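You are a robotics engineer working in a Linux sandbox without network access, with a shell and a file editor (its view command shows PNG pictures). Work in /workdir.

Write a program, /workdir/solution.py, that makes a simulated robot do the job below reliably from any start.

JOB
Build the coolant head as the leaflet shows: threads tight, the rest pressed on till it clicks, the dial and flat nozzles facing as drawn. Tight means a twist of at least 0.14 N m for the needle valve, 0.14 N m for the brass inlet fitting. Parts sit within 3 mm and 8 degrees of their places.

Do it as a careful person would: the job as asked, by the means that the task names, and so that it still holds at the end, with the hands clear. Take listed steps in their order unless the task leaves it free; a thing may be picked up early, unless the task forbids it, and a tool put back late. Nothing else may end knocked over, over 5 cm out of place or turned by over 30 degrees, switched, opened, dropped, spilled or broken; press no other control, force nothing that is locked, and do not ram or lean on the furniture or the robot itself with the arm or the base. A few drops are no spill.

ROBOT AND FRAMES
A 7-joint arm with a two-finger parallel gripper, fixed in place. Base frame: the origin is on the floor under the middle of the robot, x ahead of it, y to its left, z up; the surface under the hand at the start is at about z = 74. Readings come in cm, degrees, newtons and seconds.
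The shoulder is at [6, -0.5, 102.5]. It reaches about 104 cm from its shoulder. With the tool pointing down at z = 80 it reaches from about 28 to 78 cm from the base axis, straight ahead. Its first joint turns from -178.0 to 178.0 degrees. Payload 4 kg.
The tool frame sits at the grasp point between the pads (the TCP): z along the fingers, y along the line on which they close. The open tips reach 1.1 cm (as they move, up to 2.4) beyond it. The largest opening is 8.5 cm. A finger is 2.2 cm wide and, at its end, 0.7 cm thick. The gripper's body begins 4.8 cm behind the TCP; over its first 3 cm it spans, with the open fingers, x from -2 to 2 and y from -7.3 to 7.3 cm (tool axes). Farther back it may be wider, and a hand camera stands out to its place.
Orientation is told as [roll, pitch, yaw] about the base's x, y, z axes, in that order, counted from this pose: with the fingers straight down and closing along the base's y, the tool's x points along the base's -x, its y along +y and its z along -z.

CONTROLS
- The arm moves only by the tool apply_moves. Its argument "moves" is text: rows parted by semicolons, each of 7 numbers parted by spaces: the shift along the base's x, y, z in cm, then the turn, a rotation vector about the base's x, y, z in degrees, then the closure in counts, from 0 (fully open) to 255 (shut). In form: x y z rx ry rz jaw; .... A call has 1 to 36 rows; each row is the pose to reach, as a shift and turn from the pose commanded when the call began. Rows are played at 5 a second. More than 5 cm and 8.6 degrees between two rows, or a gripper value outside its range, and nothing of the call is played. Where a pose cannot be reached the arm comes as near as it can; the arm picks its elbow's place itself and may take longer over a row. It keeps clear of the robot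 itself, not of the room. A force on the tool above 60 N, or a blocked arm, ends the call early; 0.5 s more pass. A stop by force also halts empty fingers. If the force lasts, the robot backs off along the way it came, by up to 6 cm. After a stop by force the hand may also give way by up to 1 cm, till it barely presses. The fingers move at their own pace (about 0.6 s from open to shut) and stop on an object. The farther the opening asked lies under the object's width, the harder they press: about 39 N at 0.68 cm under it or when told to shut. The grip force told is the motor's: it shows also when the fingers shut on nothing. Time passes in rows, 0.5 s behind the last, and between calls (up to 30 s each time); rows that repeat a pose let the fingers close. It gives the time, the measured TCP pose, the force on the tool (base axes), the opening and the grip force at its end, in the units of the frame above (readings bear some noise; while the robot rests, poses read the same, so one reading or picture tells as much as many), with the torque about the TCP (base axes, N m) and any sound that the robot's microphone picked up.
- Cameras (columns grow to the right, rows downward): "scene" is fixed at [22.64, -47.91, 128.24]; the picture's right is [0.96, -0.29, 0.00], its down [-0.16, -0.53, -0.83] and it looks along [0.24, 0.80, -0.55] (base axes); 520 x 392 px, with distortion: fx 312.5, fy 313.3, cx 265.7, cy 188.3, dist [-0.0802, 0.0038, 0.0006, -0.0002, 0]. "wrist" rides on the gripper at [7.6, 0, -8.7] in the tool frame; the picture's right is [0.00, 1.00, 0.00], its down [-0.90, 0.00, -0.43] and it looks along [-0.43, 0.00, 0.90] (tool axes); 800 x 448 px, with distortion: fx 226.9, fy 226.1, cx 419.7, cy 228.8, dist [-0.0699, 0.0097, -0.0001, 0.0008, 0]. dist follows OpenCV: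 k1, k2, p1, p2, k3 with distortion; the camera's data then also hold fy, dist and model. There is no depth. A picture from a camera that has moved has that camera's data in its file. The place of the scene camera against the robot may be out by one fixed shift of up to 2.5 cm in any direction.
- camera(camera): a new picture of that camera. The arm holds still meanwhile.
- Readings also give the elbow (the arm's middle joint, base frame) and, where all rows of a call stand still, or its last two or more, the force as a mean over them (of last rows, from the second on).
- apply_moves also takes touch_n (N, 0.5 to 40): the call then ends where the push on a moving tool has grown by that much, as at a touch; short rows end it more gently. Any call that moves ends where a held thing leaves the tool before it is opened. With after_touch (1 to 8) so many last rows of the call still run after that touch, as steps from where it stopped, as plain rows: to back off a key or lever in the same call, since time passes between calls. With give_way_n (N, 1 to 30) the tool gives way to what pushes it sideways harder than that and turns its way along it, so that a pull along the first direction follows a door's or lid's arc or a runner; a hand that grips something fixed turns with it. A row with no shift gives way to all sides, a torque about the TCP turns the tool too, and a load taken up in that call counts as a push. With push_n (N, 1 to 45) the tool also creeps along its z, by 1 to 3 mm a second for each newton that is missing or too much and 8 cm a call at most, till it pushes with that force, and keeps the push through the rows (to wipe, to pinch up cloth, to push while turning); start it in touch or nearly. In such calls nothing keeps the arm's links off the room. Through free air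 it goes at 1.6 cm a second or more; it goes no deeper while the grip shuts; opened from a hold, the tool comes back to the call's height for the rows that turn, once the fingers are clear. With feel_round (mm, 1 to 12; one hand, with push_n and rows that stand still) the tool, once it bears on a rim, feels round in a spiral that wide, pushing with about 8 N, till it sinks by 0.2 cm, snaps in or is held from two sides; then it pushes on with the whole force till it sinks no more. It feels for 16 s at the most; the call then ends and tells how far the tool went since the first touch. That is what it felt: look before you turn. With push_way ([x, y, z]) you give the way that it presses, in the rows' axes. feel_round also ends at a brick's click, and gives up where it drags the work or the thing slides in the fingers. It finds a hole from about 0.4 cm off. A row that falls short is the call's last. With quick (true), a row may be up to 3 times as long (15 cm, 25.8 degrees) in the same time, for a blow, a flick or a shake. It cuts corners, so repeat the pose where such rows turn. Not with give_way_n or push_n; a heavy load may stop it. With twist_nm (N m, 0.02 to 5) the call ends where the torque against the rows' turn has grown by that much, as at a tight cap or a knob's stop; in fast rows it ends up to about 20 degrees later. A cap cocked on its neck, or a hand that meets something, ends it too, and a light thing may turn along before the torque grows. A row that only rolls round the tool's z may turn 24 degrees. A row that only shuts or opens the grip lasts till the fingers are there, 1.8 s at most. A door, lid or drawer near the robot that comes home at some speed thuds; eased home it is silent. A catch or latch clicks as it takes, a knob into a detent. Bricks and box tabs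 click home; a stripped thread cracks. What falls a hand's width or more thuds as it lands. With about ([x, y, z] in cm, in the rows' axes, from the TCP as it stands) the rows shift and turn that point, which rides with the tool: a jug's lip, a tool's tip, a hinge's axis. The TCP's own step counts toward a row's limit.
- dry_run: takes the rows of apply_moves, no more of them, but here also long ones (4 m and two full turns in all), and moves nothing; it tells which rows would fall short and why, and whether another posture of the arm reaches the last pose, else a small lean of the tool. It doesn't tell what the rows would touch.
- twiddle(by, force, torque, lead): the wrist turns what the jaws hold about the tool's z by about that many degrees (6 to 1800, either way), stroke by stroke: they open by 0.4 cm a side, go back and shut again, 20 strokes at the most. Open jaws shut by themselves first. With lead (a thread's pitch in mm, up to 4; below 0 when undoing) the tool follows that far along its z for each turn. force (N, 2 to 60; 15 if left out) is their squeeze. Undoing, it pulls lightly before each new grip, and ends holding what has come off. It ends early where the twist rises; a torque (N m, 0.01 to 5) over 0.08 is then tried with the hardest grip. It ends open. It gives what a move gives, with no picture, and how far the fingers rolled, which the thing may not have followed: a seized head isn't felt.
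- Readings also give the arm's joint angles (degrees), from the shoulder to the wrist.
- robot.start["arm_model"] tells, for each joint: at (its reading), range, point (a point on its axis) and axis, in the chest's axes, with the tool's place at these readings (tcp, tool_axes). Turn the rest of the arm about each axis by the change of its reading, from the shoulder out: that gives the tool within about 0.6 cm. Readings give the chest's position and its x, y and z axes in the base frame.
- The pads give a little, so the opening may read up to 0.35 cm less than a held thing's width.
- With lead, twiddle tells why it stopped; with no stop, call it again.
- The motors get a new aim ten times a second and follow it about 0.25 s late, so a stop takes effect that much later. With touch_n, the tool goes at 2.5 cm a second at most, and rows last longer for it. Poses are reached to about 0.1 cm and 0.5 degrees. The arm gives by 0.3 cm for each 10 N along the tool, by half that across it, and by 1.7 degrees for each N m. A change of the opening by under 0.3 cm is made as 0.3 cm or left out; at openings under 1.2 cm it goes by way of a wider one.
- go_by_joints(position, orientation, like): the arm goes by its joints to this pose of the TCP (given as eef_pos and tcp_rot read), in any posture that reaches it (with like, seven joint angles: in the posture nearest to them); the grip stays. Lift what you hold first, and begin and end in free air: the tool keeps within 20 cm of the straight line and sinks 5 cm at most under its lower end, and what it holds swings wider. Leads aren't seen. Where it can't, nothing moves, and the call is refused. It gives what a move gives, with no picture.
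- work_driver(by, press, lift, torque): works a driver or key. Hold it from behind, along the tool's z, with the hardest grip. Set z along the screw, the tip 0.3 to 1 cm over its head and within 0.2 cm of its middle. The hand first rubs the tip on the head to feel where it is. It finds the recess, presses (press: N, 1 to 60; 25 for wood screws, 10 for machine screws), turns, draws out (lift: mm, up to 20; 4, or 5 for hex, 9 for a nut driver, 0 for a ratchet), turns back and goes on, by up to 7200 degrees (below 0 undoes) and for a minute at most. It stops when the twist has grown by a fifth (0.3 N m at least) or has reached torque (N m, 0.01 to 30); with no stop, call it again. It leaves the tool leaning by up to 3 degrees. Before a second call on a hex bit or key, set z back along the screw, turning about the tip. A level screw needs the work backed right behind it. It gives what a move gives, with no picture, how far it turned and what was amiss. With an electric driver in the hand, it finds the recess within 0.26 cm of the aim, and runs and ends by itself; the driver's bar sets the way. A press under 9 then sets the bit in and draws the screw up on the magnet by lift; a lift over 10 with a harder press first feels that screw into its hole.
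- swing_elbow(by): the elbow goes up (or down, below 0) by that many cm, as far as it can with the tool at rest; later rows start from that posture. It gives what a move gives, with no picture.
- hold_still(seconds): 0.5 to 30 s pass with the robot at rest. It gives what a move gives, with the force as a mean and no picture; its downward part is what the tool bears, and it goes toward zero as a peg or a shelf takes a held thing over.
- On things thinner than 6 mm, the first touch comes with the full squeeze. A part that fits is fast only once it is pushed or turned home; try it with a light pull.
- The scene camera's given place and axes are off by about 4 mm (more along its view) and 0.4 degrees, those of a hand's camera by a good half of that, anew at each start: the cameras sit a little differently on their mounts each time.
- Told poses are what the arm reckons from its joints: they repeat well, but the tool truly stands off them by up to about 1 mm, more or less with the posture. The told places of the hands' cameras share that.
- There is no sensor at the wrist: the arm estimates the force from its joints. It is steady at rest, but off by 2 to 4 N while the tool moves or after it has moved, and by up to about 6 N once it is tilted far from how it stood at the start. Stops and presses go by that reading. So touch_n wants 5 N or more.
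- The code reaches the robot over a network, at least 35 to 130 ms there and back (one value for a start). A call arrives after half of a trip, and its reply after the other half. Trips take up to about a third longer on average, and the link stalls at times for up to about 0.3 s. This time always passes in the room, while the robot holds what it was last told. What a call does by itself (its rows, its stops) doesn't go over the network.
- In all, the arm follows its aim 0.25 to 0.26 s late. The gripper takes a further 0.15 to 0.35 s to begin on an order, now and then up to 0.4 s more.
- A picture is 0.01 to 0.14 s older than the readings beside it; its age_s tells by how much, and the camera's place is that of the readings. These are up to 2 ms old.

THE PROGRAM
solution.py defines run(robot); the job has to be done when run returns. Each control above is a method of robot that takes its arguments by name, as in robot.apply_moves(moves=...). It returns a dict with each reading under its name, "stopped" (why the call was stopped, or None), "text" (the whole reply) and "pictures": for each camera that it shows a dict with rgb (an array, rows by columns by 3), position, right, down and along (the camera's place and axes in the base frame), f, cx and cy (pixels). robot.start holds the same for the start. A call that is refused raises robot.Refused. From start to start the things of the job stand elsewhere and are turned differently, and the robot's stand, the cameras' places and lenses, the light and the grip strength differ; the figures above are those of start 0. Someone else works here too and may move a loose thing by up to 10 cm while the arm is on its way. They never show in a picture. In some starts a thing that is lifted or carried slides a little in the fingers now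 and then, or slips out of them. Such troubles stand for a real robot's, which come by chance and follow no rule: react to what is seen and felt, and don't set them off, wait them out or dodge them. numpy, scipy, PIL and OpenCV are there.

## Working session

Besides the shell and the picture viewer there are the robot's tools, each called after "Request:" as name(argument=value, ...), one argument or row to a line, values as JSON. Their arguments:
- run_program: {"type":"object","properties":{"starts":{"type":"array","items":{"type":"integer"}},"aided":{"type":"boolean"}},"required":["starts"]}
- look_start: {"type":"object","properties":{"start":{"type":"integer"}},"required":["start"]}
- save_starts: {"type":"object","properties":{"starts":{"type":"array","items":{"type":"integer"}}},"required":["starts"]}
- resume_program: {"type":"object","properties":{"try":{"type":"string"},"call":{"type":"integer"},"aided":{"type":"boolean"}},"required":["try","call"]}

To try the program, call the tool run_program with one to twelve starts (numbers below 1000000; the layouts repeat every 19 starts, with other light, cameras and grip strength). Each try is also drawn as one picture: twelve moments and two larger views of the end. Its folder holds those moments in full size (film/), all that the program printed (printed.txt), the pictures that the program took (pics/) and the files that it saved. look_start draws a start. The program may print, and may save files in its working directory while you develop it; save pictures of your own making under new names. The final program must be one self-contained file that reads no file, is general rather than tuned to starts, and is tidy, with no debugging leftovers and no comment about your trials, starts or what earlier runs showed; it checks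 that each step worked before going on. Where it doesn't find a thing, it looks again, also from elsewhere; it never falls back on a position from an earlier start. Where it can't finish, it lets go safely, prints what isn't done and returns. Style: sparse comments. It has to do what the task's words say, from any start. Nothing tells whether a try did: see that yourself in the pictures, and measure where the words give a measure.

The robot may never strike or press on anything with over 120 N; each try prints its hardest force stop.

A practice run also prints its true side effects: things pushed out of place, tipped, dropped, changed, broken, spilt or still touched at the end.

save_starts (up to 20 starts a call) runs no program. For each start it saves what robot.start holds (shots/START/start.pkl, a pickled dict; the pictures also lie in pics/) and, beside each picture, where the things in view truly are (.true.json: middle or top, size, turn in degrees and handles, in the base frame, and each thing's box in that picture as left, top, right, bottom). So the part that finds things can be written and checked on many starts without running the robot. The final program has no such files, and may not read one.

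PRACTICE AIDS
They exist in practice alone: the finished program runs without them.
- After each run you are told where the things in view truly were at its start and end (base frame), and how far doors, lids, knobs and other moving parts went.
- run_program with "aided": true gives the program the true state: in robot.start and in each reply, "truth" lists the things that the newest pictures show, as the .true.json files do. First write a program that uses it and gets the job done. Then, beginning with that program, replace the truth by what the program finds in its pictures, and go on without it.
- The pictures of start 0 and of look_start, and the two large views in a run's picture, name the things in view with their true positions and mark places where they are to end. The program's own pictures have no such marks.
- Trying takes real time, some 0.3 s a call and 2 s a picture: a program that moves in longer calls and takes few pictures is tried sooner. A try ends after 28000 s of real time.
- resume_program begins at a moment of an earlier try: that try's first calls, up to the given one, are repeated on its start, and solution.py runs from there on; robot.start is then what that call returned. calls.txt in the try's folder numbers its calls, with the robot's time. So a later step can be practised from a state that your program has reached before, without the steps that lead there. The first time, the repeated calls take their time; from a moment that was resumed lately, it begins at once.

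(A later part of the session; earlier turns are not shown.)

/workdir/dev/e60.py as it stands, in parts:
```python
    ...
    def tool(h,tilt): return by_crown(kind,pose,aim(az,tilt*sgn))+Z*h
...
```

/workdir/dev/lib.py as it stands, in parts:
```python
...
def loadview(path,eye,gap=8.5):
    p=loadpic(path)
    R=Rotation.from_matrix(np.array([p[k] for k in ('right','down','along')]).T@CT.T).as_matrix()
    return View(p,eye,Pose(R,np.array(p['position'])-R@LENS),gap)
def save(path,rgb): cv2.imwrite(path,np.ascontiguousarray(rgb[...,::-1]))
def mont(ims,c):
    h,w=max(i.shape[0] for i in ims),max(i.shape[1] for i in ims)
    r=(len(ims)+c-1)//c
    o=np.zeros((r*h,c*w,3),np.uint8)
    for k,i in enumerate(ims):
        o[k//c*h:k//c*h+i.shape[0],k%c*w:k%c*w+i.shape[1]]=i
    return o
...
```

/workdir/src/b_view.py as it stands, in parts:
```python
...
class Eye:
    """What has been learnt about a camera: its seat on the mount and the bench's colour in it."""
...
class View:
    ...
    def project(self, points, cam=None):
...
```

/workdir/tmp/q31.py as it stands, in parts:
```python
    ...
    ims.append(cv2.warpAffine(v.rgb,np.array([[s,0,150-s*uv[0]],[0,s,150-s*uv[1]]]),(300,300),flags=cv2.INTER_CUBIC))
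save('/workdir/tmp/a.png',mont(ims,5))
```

Request:
run_program(
  starts=[128,134,135,136,137,138],
)

```text
start 128: the program ran to its end; ended at 1661 s after 687 calls; force stops 0; side effects: none; picture: runs/052_start128/film.png
truly, at the start (base frame, cm): needle valve middle [43.2, 41.8, 75.1], turned 119.0 degrees; needle valve middle [69.9, 14.7, 75.1], turned -54.0 degrees; needle valve middle [44.4, 35.0, 75.1], turned 146.0 degrees; needle valve middle [67.5, 40.1, 75.1], turned 70.0 degrees; brass inlet fitting middle [52.5, 46.3, 75.2], turned -95.0 degrees; black stopper middle [66.2, -1.9, 75.0], turned 93.0 degrees; pressure gauge middle [62.3, 17.7, 75.1], turned 165.0 degrees; stub coolant hose middle [38.8, 4.9, 75.0], turned -81.0 degrees; short coolant hose middle [62.1, -14.6, 79.6], turned -86.0 degrees; medium coolant hose middle [63.0, -29.0, 81.1], turned -86.0 degrees; long coolant hose middle [62.4, -19.4, 82.5], turned -86.0 degrees; needle nozzle middle [53.8, -22.8, 74.7], turned -137.0 degrees; round nozzle middle [81.1, -11.1, 74.9], turned 22.0 degrees; flat nozzle middle [53.9, -28.4, 74.8], turned -81.0 degrees; fan nozzle middle [63.4, -37.4, 74.8], turned 58.0 degrees; valve block middle [56.0, 34.5, 75.2], turned -90.0 degrees
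truly, at the end (base frame, cm): needle valve middle [49.2, 2.3, 78.3], turned -106.0 degrees; needle valve middle [49.2, -3.1, 78.3], turned -106.0 degrees; needle valve middle [49.2, 7.7, 78.3], turned -119.0 degrees; needle valve middle [49.2, 13.1, 78.3], turned 134.0 degrees; brass inlet fitting middle [51.5, 18.5, 78.8], turned -120.0 degrees; black stopper middle [49.2, -8.5, 77.4], turned -134.0 degrees; pressure gauge middle [53.8, -8.5, 79.4], turned -90.0 degrees; stub coolant hose middle [53.8, 13.1, 79.2], turned -57.0 degrees; short coolant hose middle [53.8, 7.7, 80.7], turned 5.0 degrees; medium coolant hose middle [53.8, 2.3, 82.1], turned -176.0 degrees; long coolant hose middle [53.8, -3.1, 83.6], turned 104.0 degrees; needle nozzle middle [53.7, 13.2, 84.4], turned 137.0 degrees; round nozzle middle [53.8, 7.7, 86.3], turned 58.0 degrees; flat nozzle middle [53.8, 2.3, 89.4], turned 90.0 degrees; fan nozzle middle [53.9, -3.1, 92.3], turned 90.0 degrees; hose block middle [62.4, -19.4, 75.2], turned -86.0 degrees
the coolant head is built

start 134: the program ran to its end; ended at 1793 s after 724 calls; force stops 0; side effects: none; picture: runs/052_start134/film.png
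truly, at the start (base frame, cm): needle valve middle [46.8, 39.7, 75.1], turned -103.0 degrees; needle valve middle [64.5, 63.3, 75.1], turned 110.0 degrees; needle valve middle [45.9, 59.7, 75.1], turned 160.0 degrees; needle valve middle [69.0, 31.7, 75.1], turned -84.0 degrees; brass inlet fitting middle [58.1, 59.7, 75.2], turned 166.0 degrees; black stopper middle [39.7, 31.8, 75.0], turned -163.0 degrees; pressure gauge middle [63.1, 33.3, 75.1], turned -53.0 degrees; stub coolant hose middle [66.8, 11.1, 75.0], turned -20.0 degrees; short coolant hose middle [60.8, -1.0, 79.6], turned -97.0 degrees; medium coolant hose middle [58.9, -15.3, 81.1], turned -97.0 degrees; long coolant hose middle [60.1, -5.8, 82.5], turned -97.0 degrees; needle nozzle middle [69.8, 1.7, 74.7], turned -39.0 degrees; round nozzle middle [44.3, -29.2, 74.9], turned -25.0 degrees; flat nozzle middle [58.2, 25.3, 74.8], turned 29.0 degrees; fan nozzle middle [58.4, -27.9, 74.8], turned 47.0 degrees; hose block middle [60.1, -5.8, 75.2], turned -97.0 degrees
truly, at the end (base frame, cm): needle valve middle [49.2, 28.1, 78.3], turned -132.0 degrees; needle valve middle [49.2, 22.7, 78.3], turned -104.0 degrees; needle valve middle [49.2, 17.3, 78.3], turned -93.0 degrees; needle valve middle [49.2, 11.9, 78.3], turned -111.0 degrees; brass inlet fitting middle [51.5, 33.5, 78.8], turned -135.0 degrees; black stopper middle [49.2, 6.5, 77.4], turned -116.0 degrees; pressure gauge middle [53.8, 6.5, 79.4], turned -90.0 degrees; stub coolant hose middle [53.8, 28.1, 79.2], turned -47.0 degrees; short coolant hose middle [53.8, 22.7, 80.7], turned 10.0 degrees; medium coolant hose middle [53.8, 17.3, 82.1], turned -85.0 degrees; long coolant hose middle [53.8, 11.9, 83.6], turned 95.0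 degrees; needle nozzle middle [53.8, 28.1, 84.3], turned 166.0 degrees; round nozzle middle [53.8, 22.7, 86.3], turned 176.0 degrees; flat nozzle middle [53.8, 17.3, 89.4], turned 90.0 degrees; fan nozzle middle [53.9, 11.9, 92.3], turned 90.0 degrees; hose block middle [60.1, -5.8, 75.2], turned -97.0 degrees
the coolant head is built

start 135: the program ran to its end; ended at 1724 s after 708 calls; force stops 0; side effects: none; picture: runs/052_start135/film.png
truly, at the start (base frame, cm): needle valve middle [73.8, 14.8, 75.1], turned -78.0 degrees; needle valve middle [61.0, 19.1, 75.3], turned 103.0 degrees; needle valve middle [52.3, 39.9, 75.1], turned 71.0 degrees; needle valve middle [69.0, 39.8, 75.1], turned 135.0 degrees; brass inlet fitting middle [69.2, 33.6, 75.2], turned 71.0 degrees; black stopper middle [69.8, 4.4, 75.0], turned -89.0 degrees; pressure gauge middle [74.8, -32.5, 75.1], turned -79.0 degrees; stub coolant hose middle [71.8, -22.1, 75.0], turned 70.0 degrees; short coolant hose middle [65.3, -15.7, 79.6], turned -97.0 degrees; medium coolant hose middle [63.6, -30.0, 81.1], turned -97.0 degrees; long coolant hose middle [64.7, -20.5, 82.5], turned -97.0 degrees; needle nozzle middle [52.4, -43.0, 74.7], turned -142.0 degrees; round nozzle middle [41.9, -15.0, 74.9], turned 91.0 degrees; flat nozzle middle [64.5, 0.0, 74.8], turned 139.0 degrees; fan nozzle middle [42.2, -36.2, 74.8], turned 103.0 degrees; valve block middle [61.0, 29.5, 75.2], turned -90.0 degrees
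truly, at the end (base frame, cm): needle valve middle [54.2, 2.7, 78.3], turned -107.0 degrees; needle valve middle [54.2, -8.1, 78.3], turned 126.0 degrees; needle valve middle [54.2, 8.1, 78.3], turned 163.0 degrees; needle valve middle [54.2, -2.7, 78.3], turned -152.0 degrees; brass inlet fitting middle [56.5, 13.5, 78.8], turned -135.0 degrees; black stopper middle [54.2, -13.5, 77.4], turned -169.0 degrees; pressure gauge middle [58.8, -13.5, 79.4], turned -90.0 degrees; stub coolant hose middle [58.8, 8.1, 79.2], turned -141.0 degrees; short coolant hose middle [58.8, 2.7, 80.7], turned -22.0 degrees; medium coolant hose middle [58.8, -2.7, 82.1], turned 81.0 degrees; long coolant hose middle [58.8, -8.1, 83.6], turned -112.0 degrees; needle nozzle middle [58.8, 8.1, 84.3], turned 175.0 degrees; round nozzle middle [58.7, 2.7, 86.3], turned 160.0 degrees; flat nozzle middle [58.8, -2.7, 89.4], turned 90.0 degrees; fan nozzle middle [58.8, -8.1, 92.3], turned 90.0 degrees; hose block middle [64.7, -20.5, 75.2], turned -97.0 degrees
trying again: the stub hose is not where it was
the coolant head is built

start 136: the program ran to its end; ended at 2497 s after 1111 calls; force stops 0; side effects: none; picture: runs/052_start136/film.png
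truly, at the start (base frame, cm): needle valve middle [67.3, 25.2, 75.1], turned 58.0 degrees; needle valve middle [51.5, 24.4, 75.1], turned 121.0 degrees; needle valve middle [76.0, 6.5, 75.1], turned 63.0 degrees; needle valve middle [52.8, 40.1, 75.1], turned 24.0 degrees; brass inlet fitting middle [76.9, 14.8, 75.2], turned 12.0 degrees; black stopper middle [75.9, 44.4, 75.0], turned -125.0 degrees; pressure gauge middle [80.0, -11.1, 75.1], turned -148.0 degrees; stub coolant hose middle [63.1, -13.9, 75.0], turned -96.0 degrees; short coolant hose middle [72.0, -10.2, 79.6], turned -90.0 degrees; medium coolant hose middle [72.0, -24.6, 81.1], turned -90.0 degrees; long coolant hose middle [72.0, -15.0, 82.5], turned -90.0 degrees; needle nozzle middle [81.1, -29.0, 74.7], turned 177.0 degrees; round nozzle middle [52.2, -32.1, 74.9], turned -83.0 degrees; flat nozzle middle [51.5, 4.0, 74.8], turned -151.0 degrees; fan nozzle middle [64.2, -32.4, 74.8], turned 115.0 degrees
truly, at the end (base frame, cm): needle valve middle [59.2, 1.9, 78.3], turned -129.0 degrees; needle valve middle [59.2, 12.7, 78.3], turned -164.0 degrees; needle valve middle [59.2, 7.3, 78.3], turned -161.0 degrees; needle valve middle [59.2, 18.1, 78.3], turned -153.0 degrees; brass inlet fitting middle [61.5, 23.5, 78.8], turned -135.0 degrees; black stopper middle [59.2, -3.5, 77.4], turned -143.0 degrees; pressure gauge middle [63.8, -3.5, 79.4], turned -90.0 degrees; stub coolant hose middle [63.8, 18.1, 79.2], turned -51.0 degrees; short coolant hose middle [63.8, 12.7, 80.7], turned 0.0 degrees; medium coolant hose middle [63.8, 7.3, 82.1], turned -12.0 degrees; long coolant hose middle [63.8, 1.9, 83.6], turned 90.0 degrees; needle nozzle middle [63.8, 18.1, 84.3], turned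 135.0 degrees; round nozzle middle [63.8, 12.7, 86.3], turned 135.0 degrees; flat nozzle middle [63.8, 7.3, 89.4], turned 90.0 degrees; fan nozzle middle [63.8, 1.9, 92.3], turned 90.0 degrees; hose block middle [72.0, -15.0, 75.2], turned -90.0 degrees
trying again: on the way, the held thing left the tool; the commanded pose is now the measured one
trying again: the pressure gauge has shifted in the fingers
trying again: the pressure gauge is not where it was
trying again: the pressure gauge has shifted in the fingers
trying again: the pressure gauge is not where it was
trying again: the pressure gauge is nowhere to be seen
trying again: the pressure gauge has shifted in the fingers
trying again: the pressure gauge is not where it was
trying again: the pressure gauge is nowhere to be seen
the coolant head is built

start 137: the program ran to its end; ended at 1758 s after 732 calls; force stops 0; side effects: none; picture: runs/052_start137/film.png
truly, at the start (base frame, cm): needle valve middle [46.7, 36.7, 75.1], turned 133.0 degrees; needle valve middle [47.1, 31.4, 75.1], turned 166.0 degrees; needle valve middle [59.2, 46.4, 75.1], turned -171.0 degrees; needle valve middle [48.6, 21.3, 75.1], turned 11.0 degrees; brass inlet fitting middle [72.4, 17.7, 75.2], turned 18.0 degrees; black stopper middle [66.9, 49.0, 75.0], turned -84.0 degrees; pressure gauge middle [63.6, -30.3, 75.1], turned -162.0 degrees; stub coolant hose middle [45.1, -14.4, 75.0], turned -77.0 degrees; short coolant hose middle [65.9, -5.5, 79.6], turned -102.0 degrees; medium coolant hose middle [62.8, -19.5, 81.1], turned -102.0 degrees; long coolant hose middle [64.8, -10.1, 82.5], turned -102.0 degrees; needle nozzle middle [53.7, -32.0, 74.7], turned 119.0 degrees; round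 nozzle middle [51.8, -42.8, 74.9], turned -166.0 degrees; flat nozzle middle [73.8, 7.3, 74.8], turned 103.0 degrees; fan nozzle middle [44.0, -32.5, 74.8], turned -156.0 degrees; hose block middle [64.8, -10.1, 75.2], turned -102.0 degrees
truly, at the end (base frame, cm): needle valve middle [54.2, 2.3, 78.3], turned -130.0 degrees; needle valve middle [54.2, 7.7, 78.3], turned -119.0 degrees; needle valve middle [54.2, -3.1, 78.3], turned -130.0 degrees; needle valve middle [54.2, 13.1, 78.3], turned -117.0 degrees; brass inlet fitting middle [56.5, 18.5, 78.8], turned -135.0 degrees; black stopper middle [54.2, -8.5, 77.4], turned -143.0 degrees; pressure gauge middle [58.8, -8.5, 79.4], turned -90.0 degrees; stub coolant hose middle [58.8, 13.1, 79.2], turned -166.0 degrees; short coolant hose middle [58.8, 7.7, 80.7], turned -13.0 degrees; medium coolant hose middle [58.8, 2.3, 82.1], turned 77.0 degrees; long coolant hose middle [58.8, -3.1, 83.6], turned -102.0 degrees; needle nozzle middle [58.7, 13.1, 84.3], turned 169.0 degrees; round nozzle middle [58.8, 7.7, 86.3], turned 167.0 degrees; flat nozzle middle [58.8, 2.3, 89.4], turned 90.0 degrees; fan nozzle middle [58.8, -3.1, 92.3], turned 90.0 degrees; hose block middle [64.8, -10.1, 75.2], turned -102.0 degrees
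the coolant head is built

start 138: the program ran to its end; ended at 1711 s after 716 calls; force stops 0; side effects: none; picture: runs/052_start138/film.png
truly, at the start (base frame, cm): needle valve middle [52.8, 53.0, 75.1], turned 128.0 degrees; needle valve middle [47.1, 34.6, 75.1], turned -79.0 degrees; needle valve middle [71.1, 34.0, 75.1], turned 129.0 degrees; needle valve middle [46.3, 23.0, 75.1], turned -50.0 degrees; brass inlet fitting middle [68.9, 11.0, 75.2], turned -119.0 degrees; black stopper middle [60.0, 51.2, 75.0], turned 20.0 degrees; pressure gauge middle [49.2, 15.0, 75.1], turned 0.0 degrees; stub coolant hose middle [50.8, 2.6, 75.0], turned 83.0 degrees; short coolant hose middle [74.1, -11.5, 79.6], turned -91.0 degrees; medium coolant hose middle [73.9, -25.9, 81.1], turned -91.0 degrees; long coolant hose middle [74.0, -16.3, 82.5], turned -91.0 degrees; needle nozzle middle [63.8, -13.9, 74.7], turned -79.0 degrees; round nozzle middle [64.5, -1.3, 74.9], turned -5.0 degrees; flat nozzle middle [37.9, -8.3, 74.8], turned 50.0 degrees; fan nozzle middle [37.1, -21.6, 74.8], turned -130.0 degrees
truly, at the end (base frame, cm): needle valve middle [54.2, 7.3, 78.3], turned -146.0 degrees; needle valve middle [54.2, 18.1, 78.3], turned -175.0 degrees; needle valve middle [54.2, 1.9, 78.3], turned -145.0 degrees; needle valve middle [54.2, 12.7, 78.3], turned -130.0 degrees; brass inlet fitting middle [56.5, 23.5, 78.8], turned -135.0 degrees; black stopper middle [54.2, -3.5, 77.4], turned 79.0 degrees; pressure gauge middle [58.8, -3.5, 79.4], turned -90.0 degrees; stub coolant hose middle [58.8, 18.1, 79.2], turned -88.0 degrees; short coolant hose middle [58.8, 12.7, 80.7], turned -2.0 degrees; medium coolant hose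 middle [58.8, 7.3, 82.1], turned -2.0 degrees; long coolant hose middle [58.8, 1.9, 83.6], turned -9.0 degrees; needle nozzle middle [58.7, 18.1, 84.3], turned 171.0 degrees; round nozzle middle [58.8, 12.7, 86.3], turned -179.0 degrees; flat nozzle middle [58.8, 7.3, 89.4], turned 90.0 degrees; fan nozzle middle [58.8, 1.9, 92.3], turned 90.0 degrees; hose block middle [74.0, -16.3, 75.2], turned -91.0 degrees
the coolant head is built
```

View /workdir/runs/052_start136/film.png

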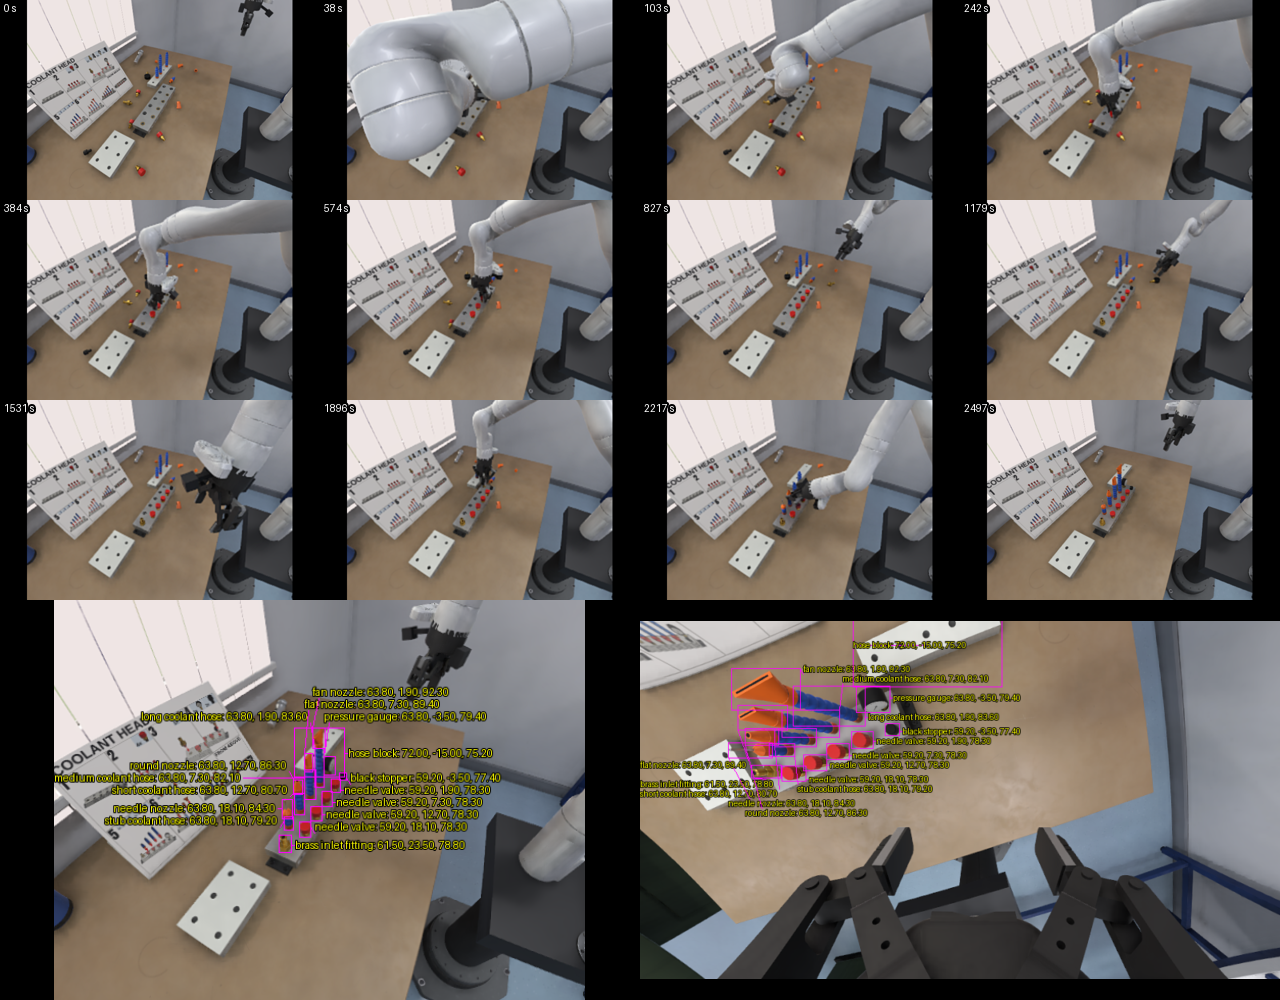

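```bash
cd /workdir && ls runs/052_start136 runs/052_start136/pics | head -150 | tr '\n' ' '; echo; head -3 runs/052_start136/calls.txt | cut -c1-300; grep -n -i "left the tool\|thud" runs/052_start136/calls.txt | cut -c1-250; cat dev/lib.py | head -60
```

```text
runs/052_start136: calls.txt film film.png pics printed.txt solution.py  runs/052_start136/pics: 000_scene.json 000_scene.png 000_wrist.json 000_wrist.png 005_wrist.json 005_wrist.png 010_wrist.json 010_wrist.png 013_wrist.json 013_wrist.png 019_wrist.json 019_wrist.png 027_wrist.json 027_wrist.png 029_wrist.json 029_wrist.png 034_wrist.json 034_wrist.png 037_wrist.json 037_wrist.png 039_wrist.json 039_wrist.png 041_wrist.json 041_wrist.png 044_wrist.json 044_wrist.png 046_wrist.json 046_wrist.png 048_wrist.json 048_wrist.png 051_wrist.json 051_wrist.png 059_wrist.json 059_wrist.png 075_wrist.json 075_wrist.png 089_wrist.json 089_wrist.png 1001_wrist.json 1001_wrist.png 1018_wrist.json 1018_wrist.png 1040_wrist.json 1040_wrist.png 1055_wrist.json 1055_wrist.png 1068_wrist.json 1068_wrist.png 1081_wrist.json 1081_wrist.png 108_wrist.json 108_wrist.png 1105_wrist.json 1105_wrist.png 1121_wrist.json 1121_wrist.png 1133_wrist.json 1133_wrist.png 1147_wrist.json 1147_wrist.png 1157_wrist.json 1157_wrist.png 1169_wrist.json 1169_wrist.png 124_wrist.json 124_wrist.png 136_wrist.json 136_wrist.png 155_wrist.json 155_wrist.png 170_wrist.json 170_wrist.png 181_wrist.json 181_wrist.png 195_wrist.json 195_wrist.png 221_wrist.json 221_wrist.png 237_wrist.json 237_wrist.png 248_wrist.json 248_wrist.png 263_wrist.json 263_wrist.png 288_wrist.json 288_wrist.png 303_wrist.json 303_wrist.png 316_wrist.json 316_wrist.png 331_wrist.json 331_wrist.png 356_wrist.json 356_wrist.png 370_wrist.json 370_wrist.png 397_wrist.json 397_wrist.png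 413_wrist.json 413_wrist.png 441_wrist.json 441_wrist.png 455_wrist.json 455_wrist.png 458_wrist.json 458_wrist.png 462_wrist.json 462_wrist.png 468_wrist.json 468_wrist.png 472_wrist.json 472_wrist.png 476_wrist.json 476_wrist.png 479_wrist.json 479_wrist.png 481_wrist.json 481_wrist.png 483_wrist.json 483_wrist.png 485_wrist.json 485_wrist.png 487_wrist.json 487_wrist.png 489_wrist.json 489_wrist.png 491_wrist.json 491_wrist.png 493_wrist.json 493_wrist.png 499_wrist.json 499_wrist.png 512_wrist.json 512_wrist.png 525_wrist.json 525_wrist.png 528_wrist.json 528_wrist.png 532_wrist.json 532_wrist.png 536_wrist.json 
1 3.1 s go_by_joints
2 6.1 s go_by_joints
3 9.3 s go_by_joints
import glob,json,sys,pickle,time
for f in sorted(glob.glob('/workdir/src/[a-z]_*.py')): exec(compile(open(f).read(),f,'exec'))
np.set_printoptions(precision=2,suppress=True,linewidth=170)
CT=np.array([[0,1,0],[-.9029,0,-.4299],[-.4299,0,.9029]]).T
def loadpic(path):
    p=json.load(open(path+'.json')); p['rgb']=cv2.imread(path+'.png')[...,::-1].copy(); return p
def loadview(path,eye,gap=8.5):
    p=loadpic(path)
    R=Rotation.from_matrix(np.array([p[k] for k in ('right','down','along')]).T@CT.T).as_matrix()
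    return View(p,eye,Pose(R,np.array(p['position'])-R@LENS),gap)
def save(path,rgb): cv2.imwrite(path,np.ascontiguousarray(rgb[...,::-1]))
def mont(ims,c):
    h,w=max(i.shape[0] for i in ims),max(i.shape[1] for i in ims)
    r=(len(ims)+c-1)//c
    o=np.zeros((r*h,c*w,3),np.uint8)
    for k,i in enumerate(ims):
        o[k//c*h:k//c*h+i.shape[0],k%c*w:k%c*w+i.shape[1]]=i
    return o
def overlay(view,kind,pose,size=320,pad=1.0,rgb=None):
    uv=view.project(pose(kind.points)); c=(uv.min(0)+uv.max(0))/2; h=(uv.max(0)-uv.min(0)).max()/2+pad*view.scale(pose.p); k=size/2/h
    M=np.array([[k,0,size/2-k*c[0]],[0,k,size/2-k*c[1]]])
    im=cv2.warpAffine(view.rgb if rgb is None else rgb,M,(size,size),flags=cv2.INTER_CUBIC)
    for _,v in kind.pieces:
        cv2.polylines(im,[cv2.convexHull(np.round(((view.project(pose(v))-c)*k+size/2)*16).astype(np.int32))],True,(0,255,0),1,cv2.LINE_AA,4)
    return im
def truth(s):
    T={}
    for c in ('scene','wrist'):
        for t in json.load(open(f'/workdir/shots/{s%19}/pics/000_{c}.true.json'))['things']: T[(t['name'],tuple(t['centre']))]=t
    return list(T.values())
def folder(n): return [d for d in sorted(glob.glob(f'/workdir/runs/01[567]_start{n}'))][-1]
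class Dummy:
    class Refused(Exception): pass
    def __init__(s,n): s.start=pickle.load(open((glob.glob(f'/workdir/shots/{n}/start.pkl')+[f'/workdir/shots/{n%19}/start.pkl'])[0],'rb'))
def survey_views(n,job):
    F=[f[:-4] for f in sorted(glob.glob(folder(n)+'/pics/*_wrist.png')) if not f.split('/')[-1].startswith('000')]
    return [loadview(f,job.arm.eye) for f in F]
def tname(kind): return {'inlet fitting':'inlet','stopper':'stopper'}.get(kind.name,kind.name.replace(' hose',' coolant hose'))
def restore(n):
    job=Job(Dummy(n)); b=job.bench; d=pickle.load(open(f'/workdir/tmp/b{n}.pkl','rb')); e=job.arm.eye
    e.shift,e.turn,e.bench=d['eye']; b.floor=d['floor'].astype(np.float32); b.usable=d['usable']; b.table=d['table']; b.manifold=Pose(*d['man'])
    b.fixtures=[([MANIFOLD,VALVE_BLOCK,HOSE_BLOCK][i],Pose(R,p)) for i,R,p in d['fix']]
    b.parts=[Part(KIT[i],Pose(R,p),pr) for i,R,p,pr in d['parts']]
    return job
def tint(view):
    pal=np.array([[255,0,0],[220,220,0],[255,130,0],[0,80,255],[160,0,200],[255,255,255],[50,50,50]],np.float32)
    return np.clip(view.maps/255@pal,0,255).astype(np.uint8)
def topmap(b,k=0.4):
    h=b.relief().layers[-1][1].astype(float)
    im=cv2.applyColorMap(np.clip(h/30*255,0,255).astype(np.uint8),cv2.COLORMAP_JET)[...,::-1].copy()
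    im[h<-1]=(90,90,90); im[(h<-1)&b.usable]=(200,190,170)
    for p in b.others():
        a,c=[tuple(int(v) for v in b.cells(p.pose(Z*z))[::-1]) for z in (p.kind.length,0)]
        cv2.circle(im,c,4,(255,0,255),-1)
    for r in (50,70,90): cv2.circle(im,(700,700),int(r/CELL),(0,0,0),1)
    im=im[700:1400,100:1350][::-1,::-1]
    return cv2.resize(im,None,fx=k,fy=k,interpolation=cv2.INTER_AREA)
def replay_survey(d,n=None):
    s=int(d.split('start')[-1]); d='/workdir/runs/'+d; job=Job(Dummy(s)); b=job.bench
    n=n or int(re.search(r'stock (\d+)',open(d+'/log.txt').read())[1])
```

```bash
cd /workdir && cat > dev/e70.py <<'E'
exec(open('/workdir/dev/lib.py').read())
d='/workdir/runs/052_start136/pics/'
N=sorted(int(f.split('/')[-1].split('_')[0]) for f in glob.glob(d+'*_wrist.png'))
for n in N:
    if 430<n<900:
        v=loadview(d+'%03d_wrist'%n,Eye()); print(n,v.tool.p.round(0),end='; ')
E
python dev/e70.py; sed -n 60,100p dev/lib.py; awk '$1>=420 && $1<=450' runs/052_start136/calls.txt | cut -c1-120
```

```text
441 [ 48. -22.  81.]; 455 [ 53. -20.  96.]; 458 [50. -8. 96.]; 462 [57.  1. 96.]; 468 [61. -1. 96.]; 472 [54.  8. 96.]; 476 [58. 20. 96.]; 479 [ 43. -18. 102.]; 481 [ 47.  -0. 102.]; 483 [ 43.  18. 102.]; 485 [ 31.  32. 102.]; 487 [ 47.  52. 101.]; 489 [ 65.  29. 101.]; 491 [ 72.  -0. 101.]; 493 [ 65. -29. 101.]; 499 [ 57. -11.  82.]; 512 [64. -3. 87.]; 525 [ 48. -21.  82.]; 528 [ 44. -28.  96.]; 532 [ 43. -17.  96.]; 536 [52. -9. 96.]; 542 [61. -1. 96.]; 545 [54.  8. 96.]; 550 [58. 20. 96.]; 554 [ 47.  -3. 102.]; 556 [ 44.  15. 102.]; 558 [ 34.  30. 102.]; 560 [ 17.  39. 102.]; 562 [ 24.  63. 101.]; 564 [ 50.  49. 101.]; 566 [ 67.  24. 101.]; 568 [ 72.  -5. 101.]; 573 [ 48. -22.  82.]; 584 [64. -3. 86.]; 586 [64. -3. 87.]; 600 [ 48. -19.  82.]; 603 [ 44. -26.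  96.]; 607 [ 43. -14.  96.]; 611 [52. -6. 96.]; 617 [61. -1. 96.]; 620 [54.  8. 96.]; 624 [58. 20. 96.]; 627 [ 38. -26. 102.]; 629 [ 46.  -9. 102.]; 631 [ 46.   9. 102.]; 634 [ 38.  26. 102.]; 636 [ 57.  41. 101.]; 638 [ 70.  14. 101.]; 640 [ 70. -15. 101.]; 642 [ 57. -42. 101.]; 645 [ 59. -14.  96.]; 648 [57. -3. 96.]; 652 [61.  7. 96.]; 655 [ 48. -19.  82.]; 672 [64. -3. 87.]; 687 [ 45. -16.  82.]; 690 [ 42. -23.  96.]; 693 [ 40. -11.  96.]; 697 [48. -3. 96.]; 703 [61. -1. 96.]; 706 [54.  8. 96.]; 710 [58. 20. 96.]; 713 [ 47.  -3. 102.]; 715 [ 44.  15. 102.]; 717 [ 34.  30. 102.]; 719 [ 17.  39. 102.]; 721 [ 24.  63. 101.]; 723 [ 50.  49. 101.]; 725 [ 67.  24. 101.]; 727 [ 72.  -5. 101.]; 731 [ 59. -14.  96.]; 734 [57. -3. 96.]; 738 [61.  7. 96.]; 744 [61. -1. 96.]; 747 [54.  8. 96.]; 751 [58. 20. 96.]; 755 [ 17. -40. 102.]; 757 [ 33. -31. 102.]; 759 [ 44. -16. 102.]; 761 [ 47.   3. 102.]; 763 [ 72.   4. 101.]; 765 [ 67. -25. 101.]; 767 [ 50. -49. 101.]; 773 [ 46. -15.  82.]; 781 [ 42. -12.  81.]; 794 [63. -5. 86.]; 807 [51. -7. 86.]; 810 [72.  7. 86.]; 813 [64. -4. 87.]; 831 [ 63. -16.  81.]; 846 [65. 16. 85.]; 864 [ 72. -10.  88.]; 875 [63. 12. 88.]; 889 [ 72. -24.  91.];     n=n or int(re.search(r'stock (\d+)',open(d+'/log.txt').read())[1])
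    F=sorted(glob.glob(d+'/pics/*_wrist.png'),key=lambda f:int(f.split('/')[-1].split('_')[0]))[1:]
    views=[loadview(f[:-4],job.arm.eye) for f in F[:n]]
    for k in range(len(views)):
        if not b.manifold: b.manifold=b.find_manifold(views[:k+1])
    b.calibrate(views); job.arm.eye.learn_bench(views)
    return job,views,F
def cached_survey(s):
    import os
    d,n=pickle.load(open('/workdir/tmp/D.pkl','rb'))[s]; c='/workdir/tmp/cal_%s.pkl'%d
    if not os.path.exists(c):
        job,views,F=replay_survey(d,n); e=job.arm.eye; b=job.bench
        pickle.dump((e.shift,e.turn,b.manifold.R,b.manifold.p,b.table,F[:n]),open(c,'wb')); return job,views
    job=Job(Dummy(s)); e=job.arm.eye; b=job.bench; e.shift,e.turn,R,p,b.table,F=pickle.load(open(c,'rb')); b.manifold=Pose(R,p)
    views=[loadview(f[:-4],e) for f in F]; e.learn_bench(views); return job,views
def true_places(s,kind):
    P=[]
    for t in truth(s):
        if tname(kind) in t['name'] and all(apart(t['centre'],p)>1 for p in P): P.append(np.array(t['centre'],float))
    return P
420 1229.2 s go_by_joints
421 1231.8 s go_by_joints
422 1234.4 s go_by_joints
423 1237.0 s go_by_joints
424 1237.1 s camera
425 1240.2 s go_by_joints
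426 1243.1 s go_by_joints
427 1243.2 s camera
428 1245.7 s go_by_joints
429 1248.1 s go_by_joints
430 1250.5 s go_by_joints
431 1250.7 s camera
432 1253.8 s go_by_joints
433 1256.9 s go_by_joints
434 1257.0 s camera
435 1259.0 s go_by_joints
436 1259.1 s camera
437 1261.1 s go_by_joints
438 1261.2 s camera
439 1263.2 s go_by_joints
440 1263.3 s camera
441 1266.2 s go_by_joints
442 1266.3 s camera
443 1269.1 s go_by_joints
444 1269.2 s camera
445 1271.2 s go_by_joints
446 1271.3 s camera
447 1273.3 s go_by_joints
448 1273.5 s camera
449 1287.2 s apply_moves
450 1289.9 s go_by_joints
```

```bash
cd /workdir && cat > dev/e70.py <<'E'
exec(open('/workdir/dev/lib.py').read())
d='/workdir/runs/052_start136/pics/'
ims=[]
for n in (499,512,525,573,584,586,600,655,672,687,773,781):
    v=loadview(d+'%03d_wrist'%n,Eye()); im=v.rgb[60:400,250:590].copy()
    cv2.putText(im,str(n),(5,20),0,.7,(0,255,0),2); ims.append(im)
save('/workdir/tmp/a.png',mont(ims,4))
E
python dev/e70.py
```

```text
(no output)
```

View /workdir/tmp/a.png

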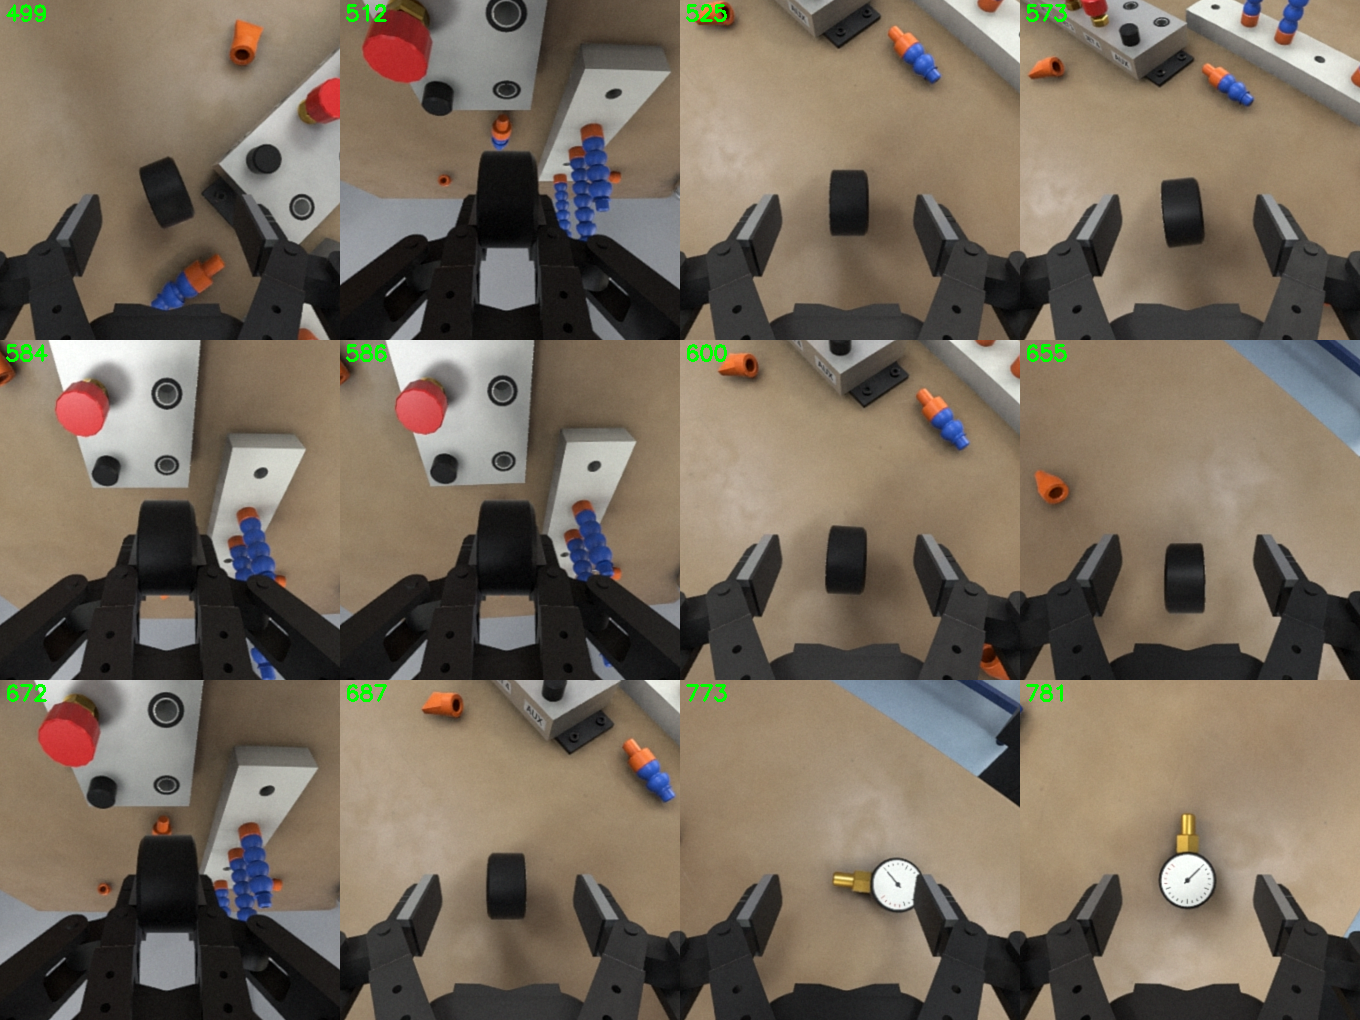

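```bash
cd /workdir && cat > dev/e70.py <<'E'
exec(open('/workdir/dev/lib.py').read())
d='/workdir/runs/052_start136/pics/'
ims=[]
for n,p in ((455,(57,-11)),(458,(57,-11)),(462,(57,-11)),(468,(57,-11)),(528,(48,-21)),(532,(48,-21)),(536,(48,-21)),(542,(48,-21)),(603,(48,-19)),(607,(48,-19)),(611,(48,-19)),(629,(48,-19))):
    v=loadview(d+'%03d_wrist'%n,Eye()); u=v.project(np.r_[p,76.]).astype(int)
    im=cv2.resize(cv2.getRectSubPix(v.rgb,(110,110),tuple(map(float,u))),(330,330),interpolation=cv2.INTER_CUBIC)
    cv2.putText(im,str(n),(5,20),0,.7,(0,255,0),2); ims.append(im)
save('/workdir/tmp/a.png',mont(ims,4))
E
python dev/e70.py
```

```text
(no output)
```

View /workdir/tmp/a.png

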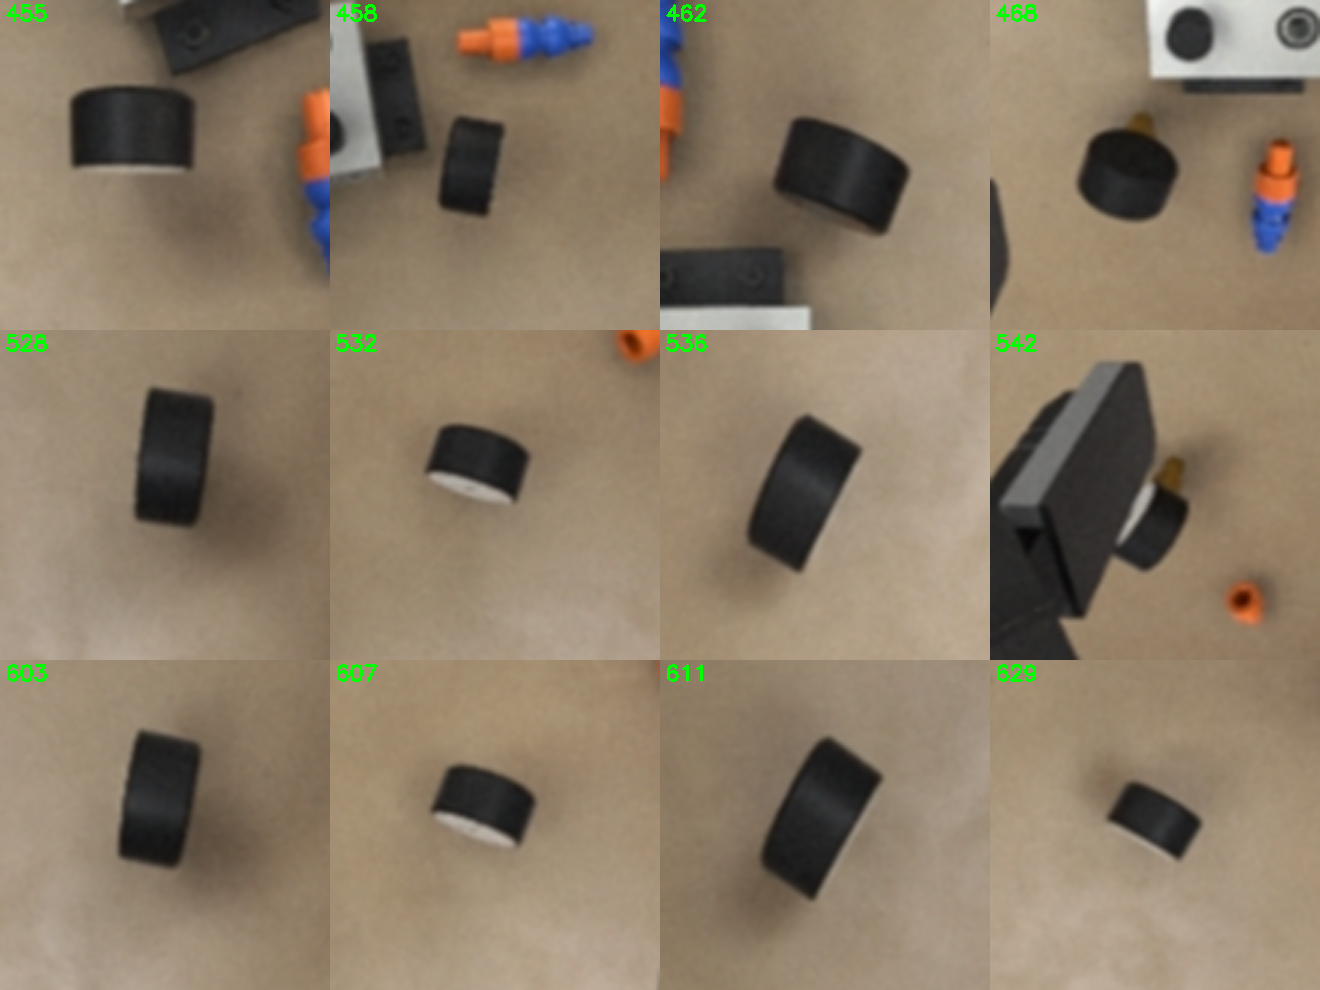

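```bash
cd /workdir && grep -n "length < 6" src/*.py; cat dev/ed.py; cat dev/mk.sh; cat dev/j1.py | head -60; cat dev/e61.py | head -40
```

```text
src/d_bench.py:300:        if kind.length < 6:
src/g_scout.py:123:        if match.likeness < 0.93 and not (part.seat or part.propped) and (part.lying or kind.length < 6):
def sub(f,a,b,n=1):
    f='/workdir/'+f; s=open(f).read(); assert s.count(a)>=1,(f,a); assert n==0 or s.count(a)==1,('many',f,a); open(f,'w').write(s.replace(a,b))
def repl(f,start,end,new):
    f='/workdir/'+f; s=open(f).read(); i=s.index(start); j=s.index(end,i+1) if end else len(s); open(f,'w').write(s[:i]+new+s[j:])
cd /workdir; cat src/[a-z]_*.py dev/dbg.py dev/$1.py > solution.py; python3 -m py_compile solution.py; date +%T
import traceback as _tb
def _name(a):
    return a.kind.name if isinstance(a,Part) else a.name if isinstance(a,Kind) else 'G(r%.1f c%.1f t%.0f w%.1f o%.1f sq%d)'%(a.risk,a.cost,angle(a.tool.R[:,2],-Z),a.width,a.opening,a.square) if isinstance(a,Grip) else ''
def _wrap(cls,name):
    f=getattr(cls,name)
    def g(self,*a,**k):
        log('>',name,*[_name(x) for x in a],'cpu %.0f'%_time.process_time())
        try: return f(self,*a,**k)
        except Trouble as e:
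            log('!!',name,e); raise
    setattr(cls,name,g)
for _c,_ns in ((Hand,'drag take lay_down insert fasten back_off square_up'),(Scout,'survey take_stock find_again'),(Job,'move_aside make_room')):
    for _n in _ns.split(): _wrap(_c,_n)
_fit=fit; _last=[]
def fit(*a,**k):
    m=_fit(*a,**k); _last[:]=[m,a[0]]; _all.append(m); return m
_all=[]
_N=[0]
def _ov(view,kind,pose,size=160):
    uv=view.project(pose(kind.points)); c=(uv.min(0)+uv.max(0))/2; h=(uv.max(0)-uv.min(0)).max()/2+1.5*view.scale(pose.p); k=size/2/h
    im=cv2.warpAffine(np.ascontiguousarray(view.rgb),np.array([[k,0,size/2-k*c[0]],[0,k,size/2-k*c[1]]]),(size,size),flags=cv2.INTER_CUBIC)
    for _,v in kind.pieces: cv2.polylines(im,[cv2.convexHull(np.round(((view.project(pose(v))-c)*k+size/2)*16).astype(np.int32))],True,(0,255,0),1,cv2.LINE_AA,4)
    return im
_OV=[]
def _keep(view,kind,pose,text):
    im=_ov(view,kind,pose); cv2.putText(im,'%d %s'%(len(_OV),text),(2,12),0,.42,(255,0,255),1); _OV.append(im)
    o=np.zeros(((len(_OV)+9)//10*160,1600,3),np.uint8)
    for k,i in enumerate(_OV): o[k//10*160:k//10*160+160,k%10*160:k%10*160+160]=i
    cv2.imwrite('fits.jpg',o[...,::-1])
_refit=Scout.refit
def _r(self,part):
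    old=part.pose; _all.clear()
    try: _refit(self,part)
    finally:
        m=next((m for m in _all if m.pose is part.pose),max(_all,key=lambda m:m.likeness)); k=part.kind
        if len(_all)>2 or len(_all)==2 and _all[1].likeness>_all[0].likeness: log('  = leans',*['%.3f'%x.likeness for x in _all])
        log('  = refit',len(_OV),k.name,'like %.2f sight %.2f'%(m.likeness,m.sight),'mid',m.pose(k.middle),'moved',m.pose(k.mark)-old(k.mark),'turn %.1f'%turn_between(old.R,m.pose.R),'propped'*bool(part.propped))
        _keep(_last[1][0].view,k,m.pose,'%.2f'%m.likeness)
Scout.refit=_r
_ih=Scout.in_hand
def _i(self,part):
    old=self.arm.pose*part.held; h=part.held
    try: return _ih(self,part)
    finally:
        import pickle; v=_last[1][0].view; e=v.eye; t=self.arm.pose
        pickle.dump(dict(png=cv2.imencode('.png',v.rgb)[1],told=(v.told.R,v.told.p),focal=v.focal,centre=v.centre,dist=v.dist,eye=(e.shift,e.turn,e.bench),tool=(t.R,t.p),gap=v.gap,kind=KIT.index(part.kind),held=(h.R,h.p),
            seat=(_SEAT[0].R,_SEAT[0].p),hidden=np.packbits(self.bench.clutter(v,part.kind,old(part.kind.points).mean(0),part))),open('hand%03d.pkl'%len(_OV),'wb'))
        m=_last[0]; d=m.pose.p-old.p
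        log('  = inhand',len(_OV),part.kind.name,'like %.2f -> %.2f (%.2f)'%(Match(_last[1],old).likeness,m.likeness,_all[-2].likeness),'lat %.2f ax %.2f'%(d@self.arm.pose.R[:,1],d[2]),'turn %.1f'%turn_between(old.R,m.pose.R))
        _keep(_last[1][0].view,part.kind,m.pose,'hand %.2f'%m.likeness)
Scout.in_hand=_i
_ts=Scout.take_stock
def _t(self,views,*a):
    r=_ts(self,views,*a); log('  = stock',len(views),'missing',[k.name for k in r],'table %.2f'%self.bench.table,*['\n      %s %s %s'%(p.kind.name,p.middle,'propped'*bool(p.propped)) for p in self.bench.parts]); return r
Scout.take_stock=_t
_push=Hand.push
def _p(self,force,*w,**o):
    a=self.arm.pose.p; _push(self,force,*w,**o); d=self.arm.pose.p-a; y=self.arm.pose.R[:,1]
    log('  = push',force,'feel'*len(o),'lat %.2f rad %.2f dz %.2f'%(d@y,d@np.cross(y,Z),d[2]),'CLICK'*self.arm.clicked,'held'*self.arm.said('held from two'),'Fz',self.arm.reply['contact_force'][2],
        'sunk %.2f'%(_SEAT[0].p[2]-(self.arm.pose*self.part.held).p[2]) if self.part else '')
def run(robot):
    arm=Arm(robot); arm.jaw=255
    def show(tag,full=False):
        r=arm.reply; print(tag,r['eef_pos'],r['tcp_rot'],r['contact_force'],r['t'],np.round(r['joint angles']))
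        if full: print('    ',[l for l in r['text'].split('\n') if not l.startswith(_KNOWN)],[k for k in r if k not in('text',)])
    show('start')
    arm.play([arm.goal]*12,push_n=30,push_way=[0,0,-1]); show('push',1)
    arm.play([arm.goal]*12,push_n=30,push_way=[0,0,-1],feel_round=5); show('feel',1)
    def resync():
        angles=Rotation.from_matrix(arm.pose.R@FINGERS_DOWN).as_euler('xyz',degrees=True)
        arm.note(robot.go_by_joints(position=arm.pose.p.tolist(),orientation=angles.tolist(),like=np.degrees(arm.joints).tolist())); arm.goal=arm.pose
    resync(); show('sync',1)
    arm.play([arm.goal]*12,push_n=42,push_way=[0,0,-1]); show('push',1)
    resync(); show('sync')
    arm.fingers(3.3); show('open')
    for k in range(3): arm.slide(arm.goal+Z*1.5); show('rise')
```

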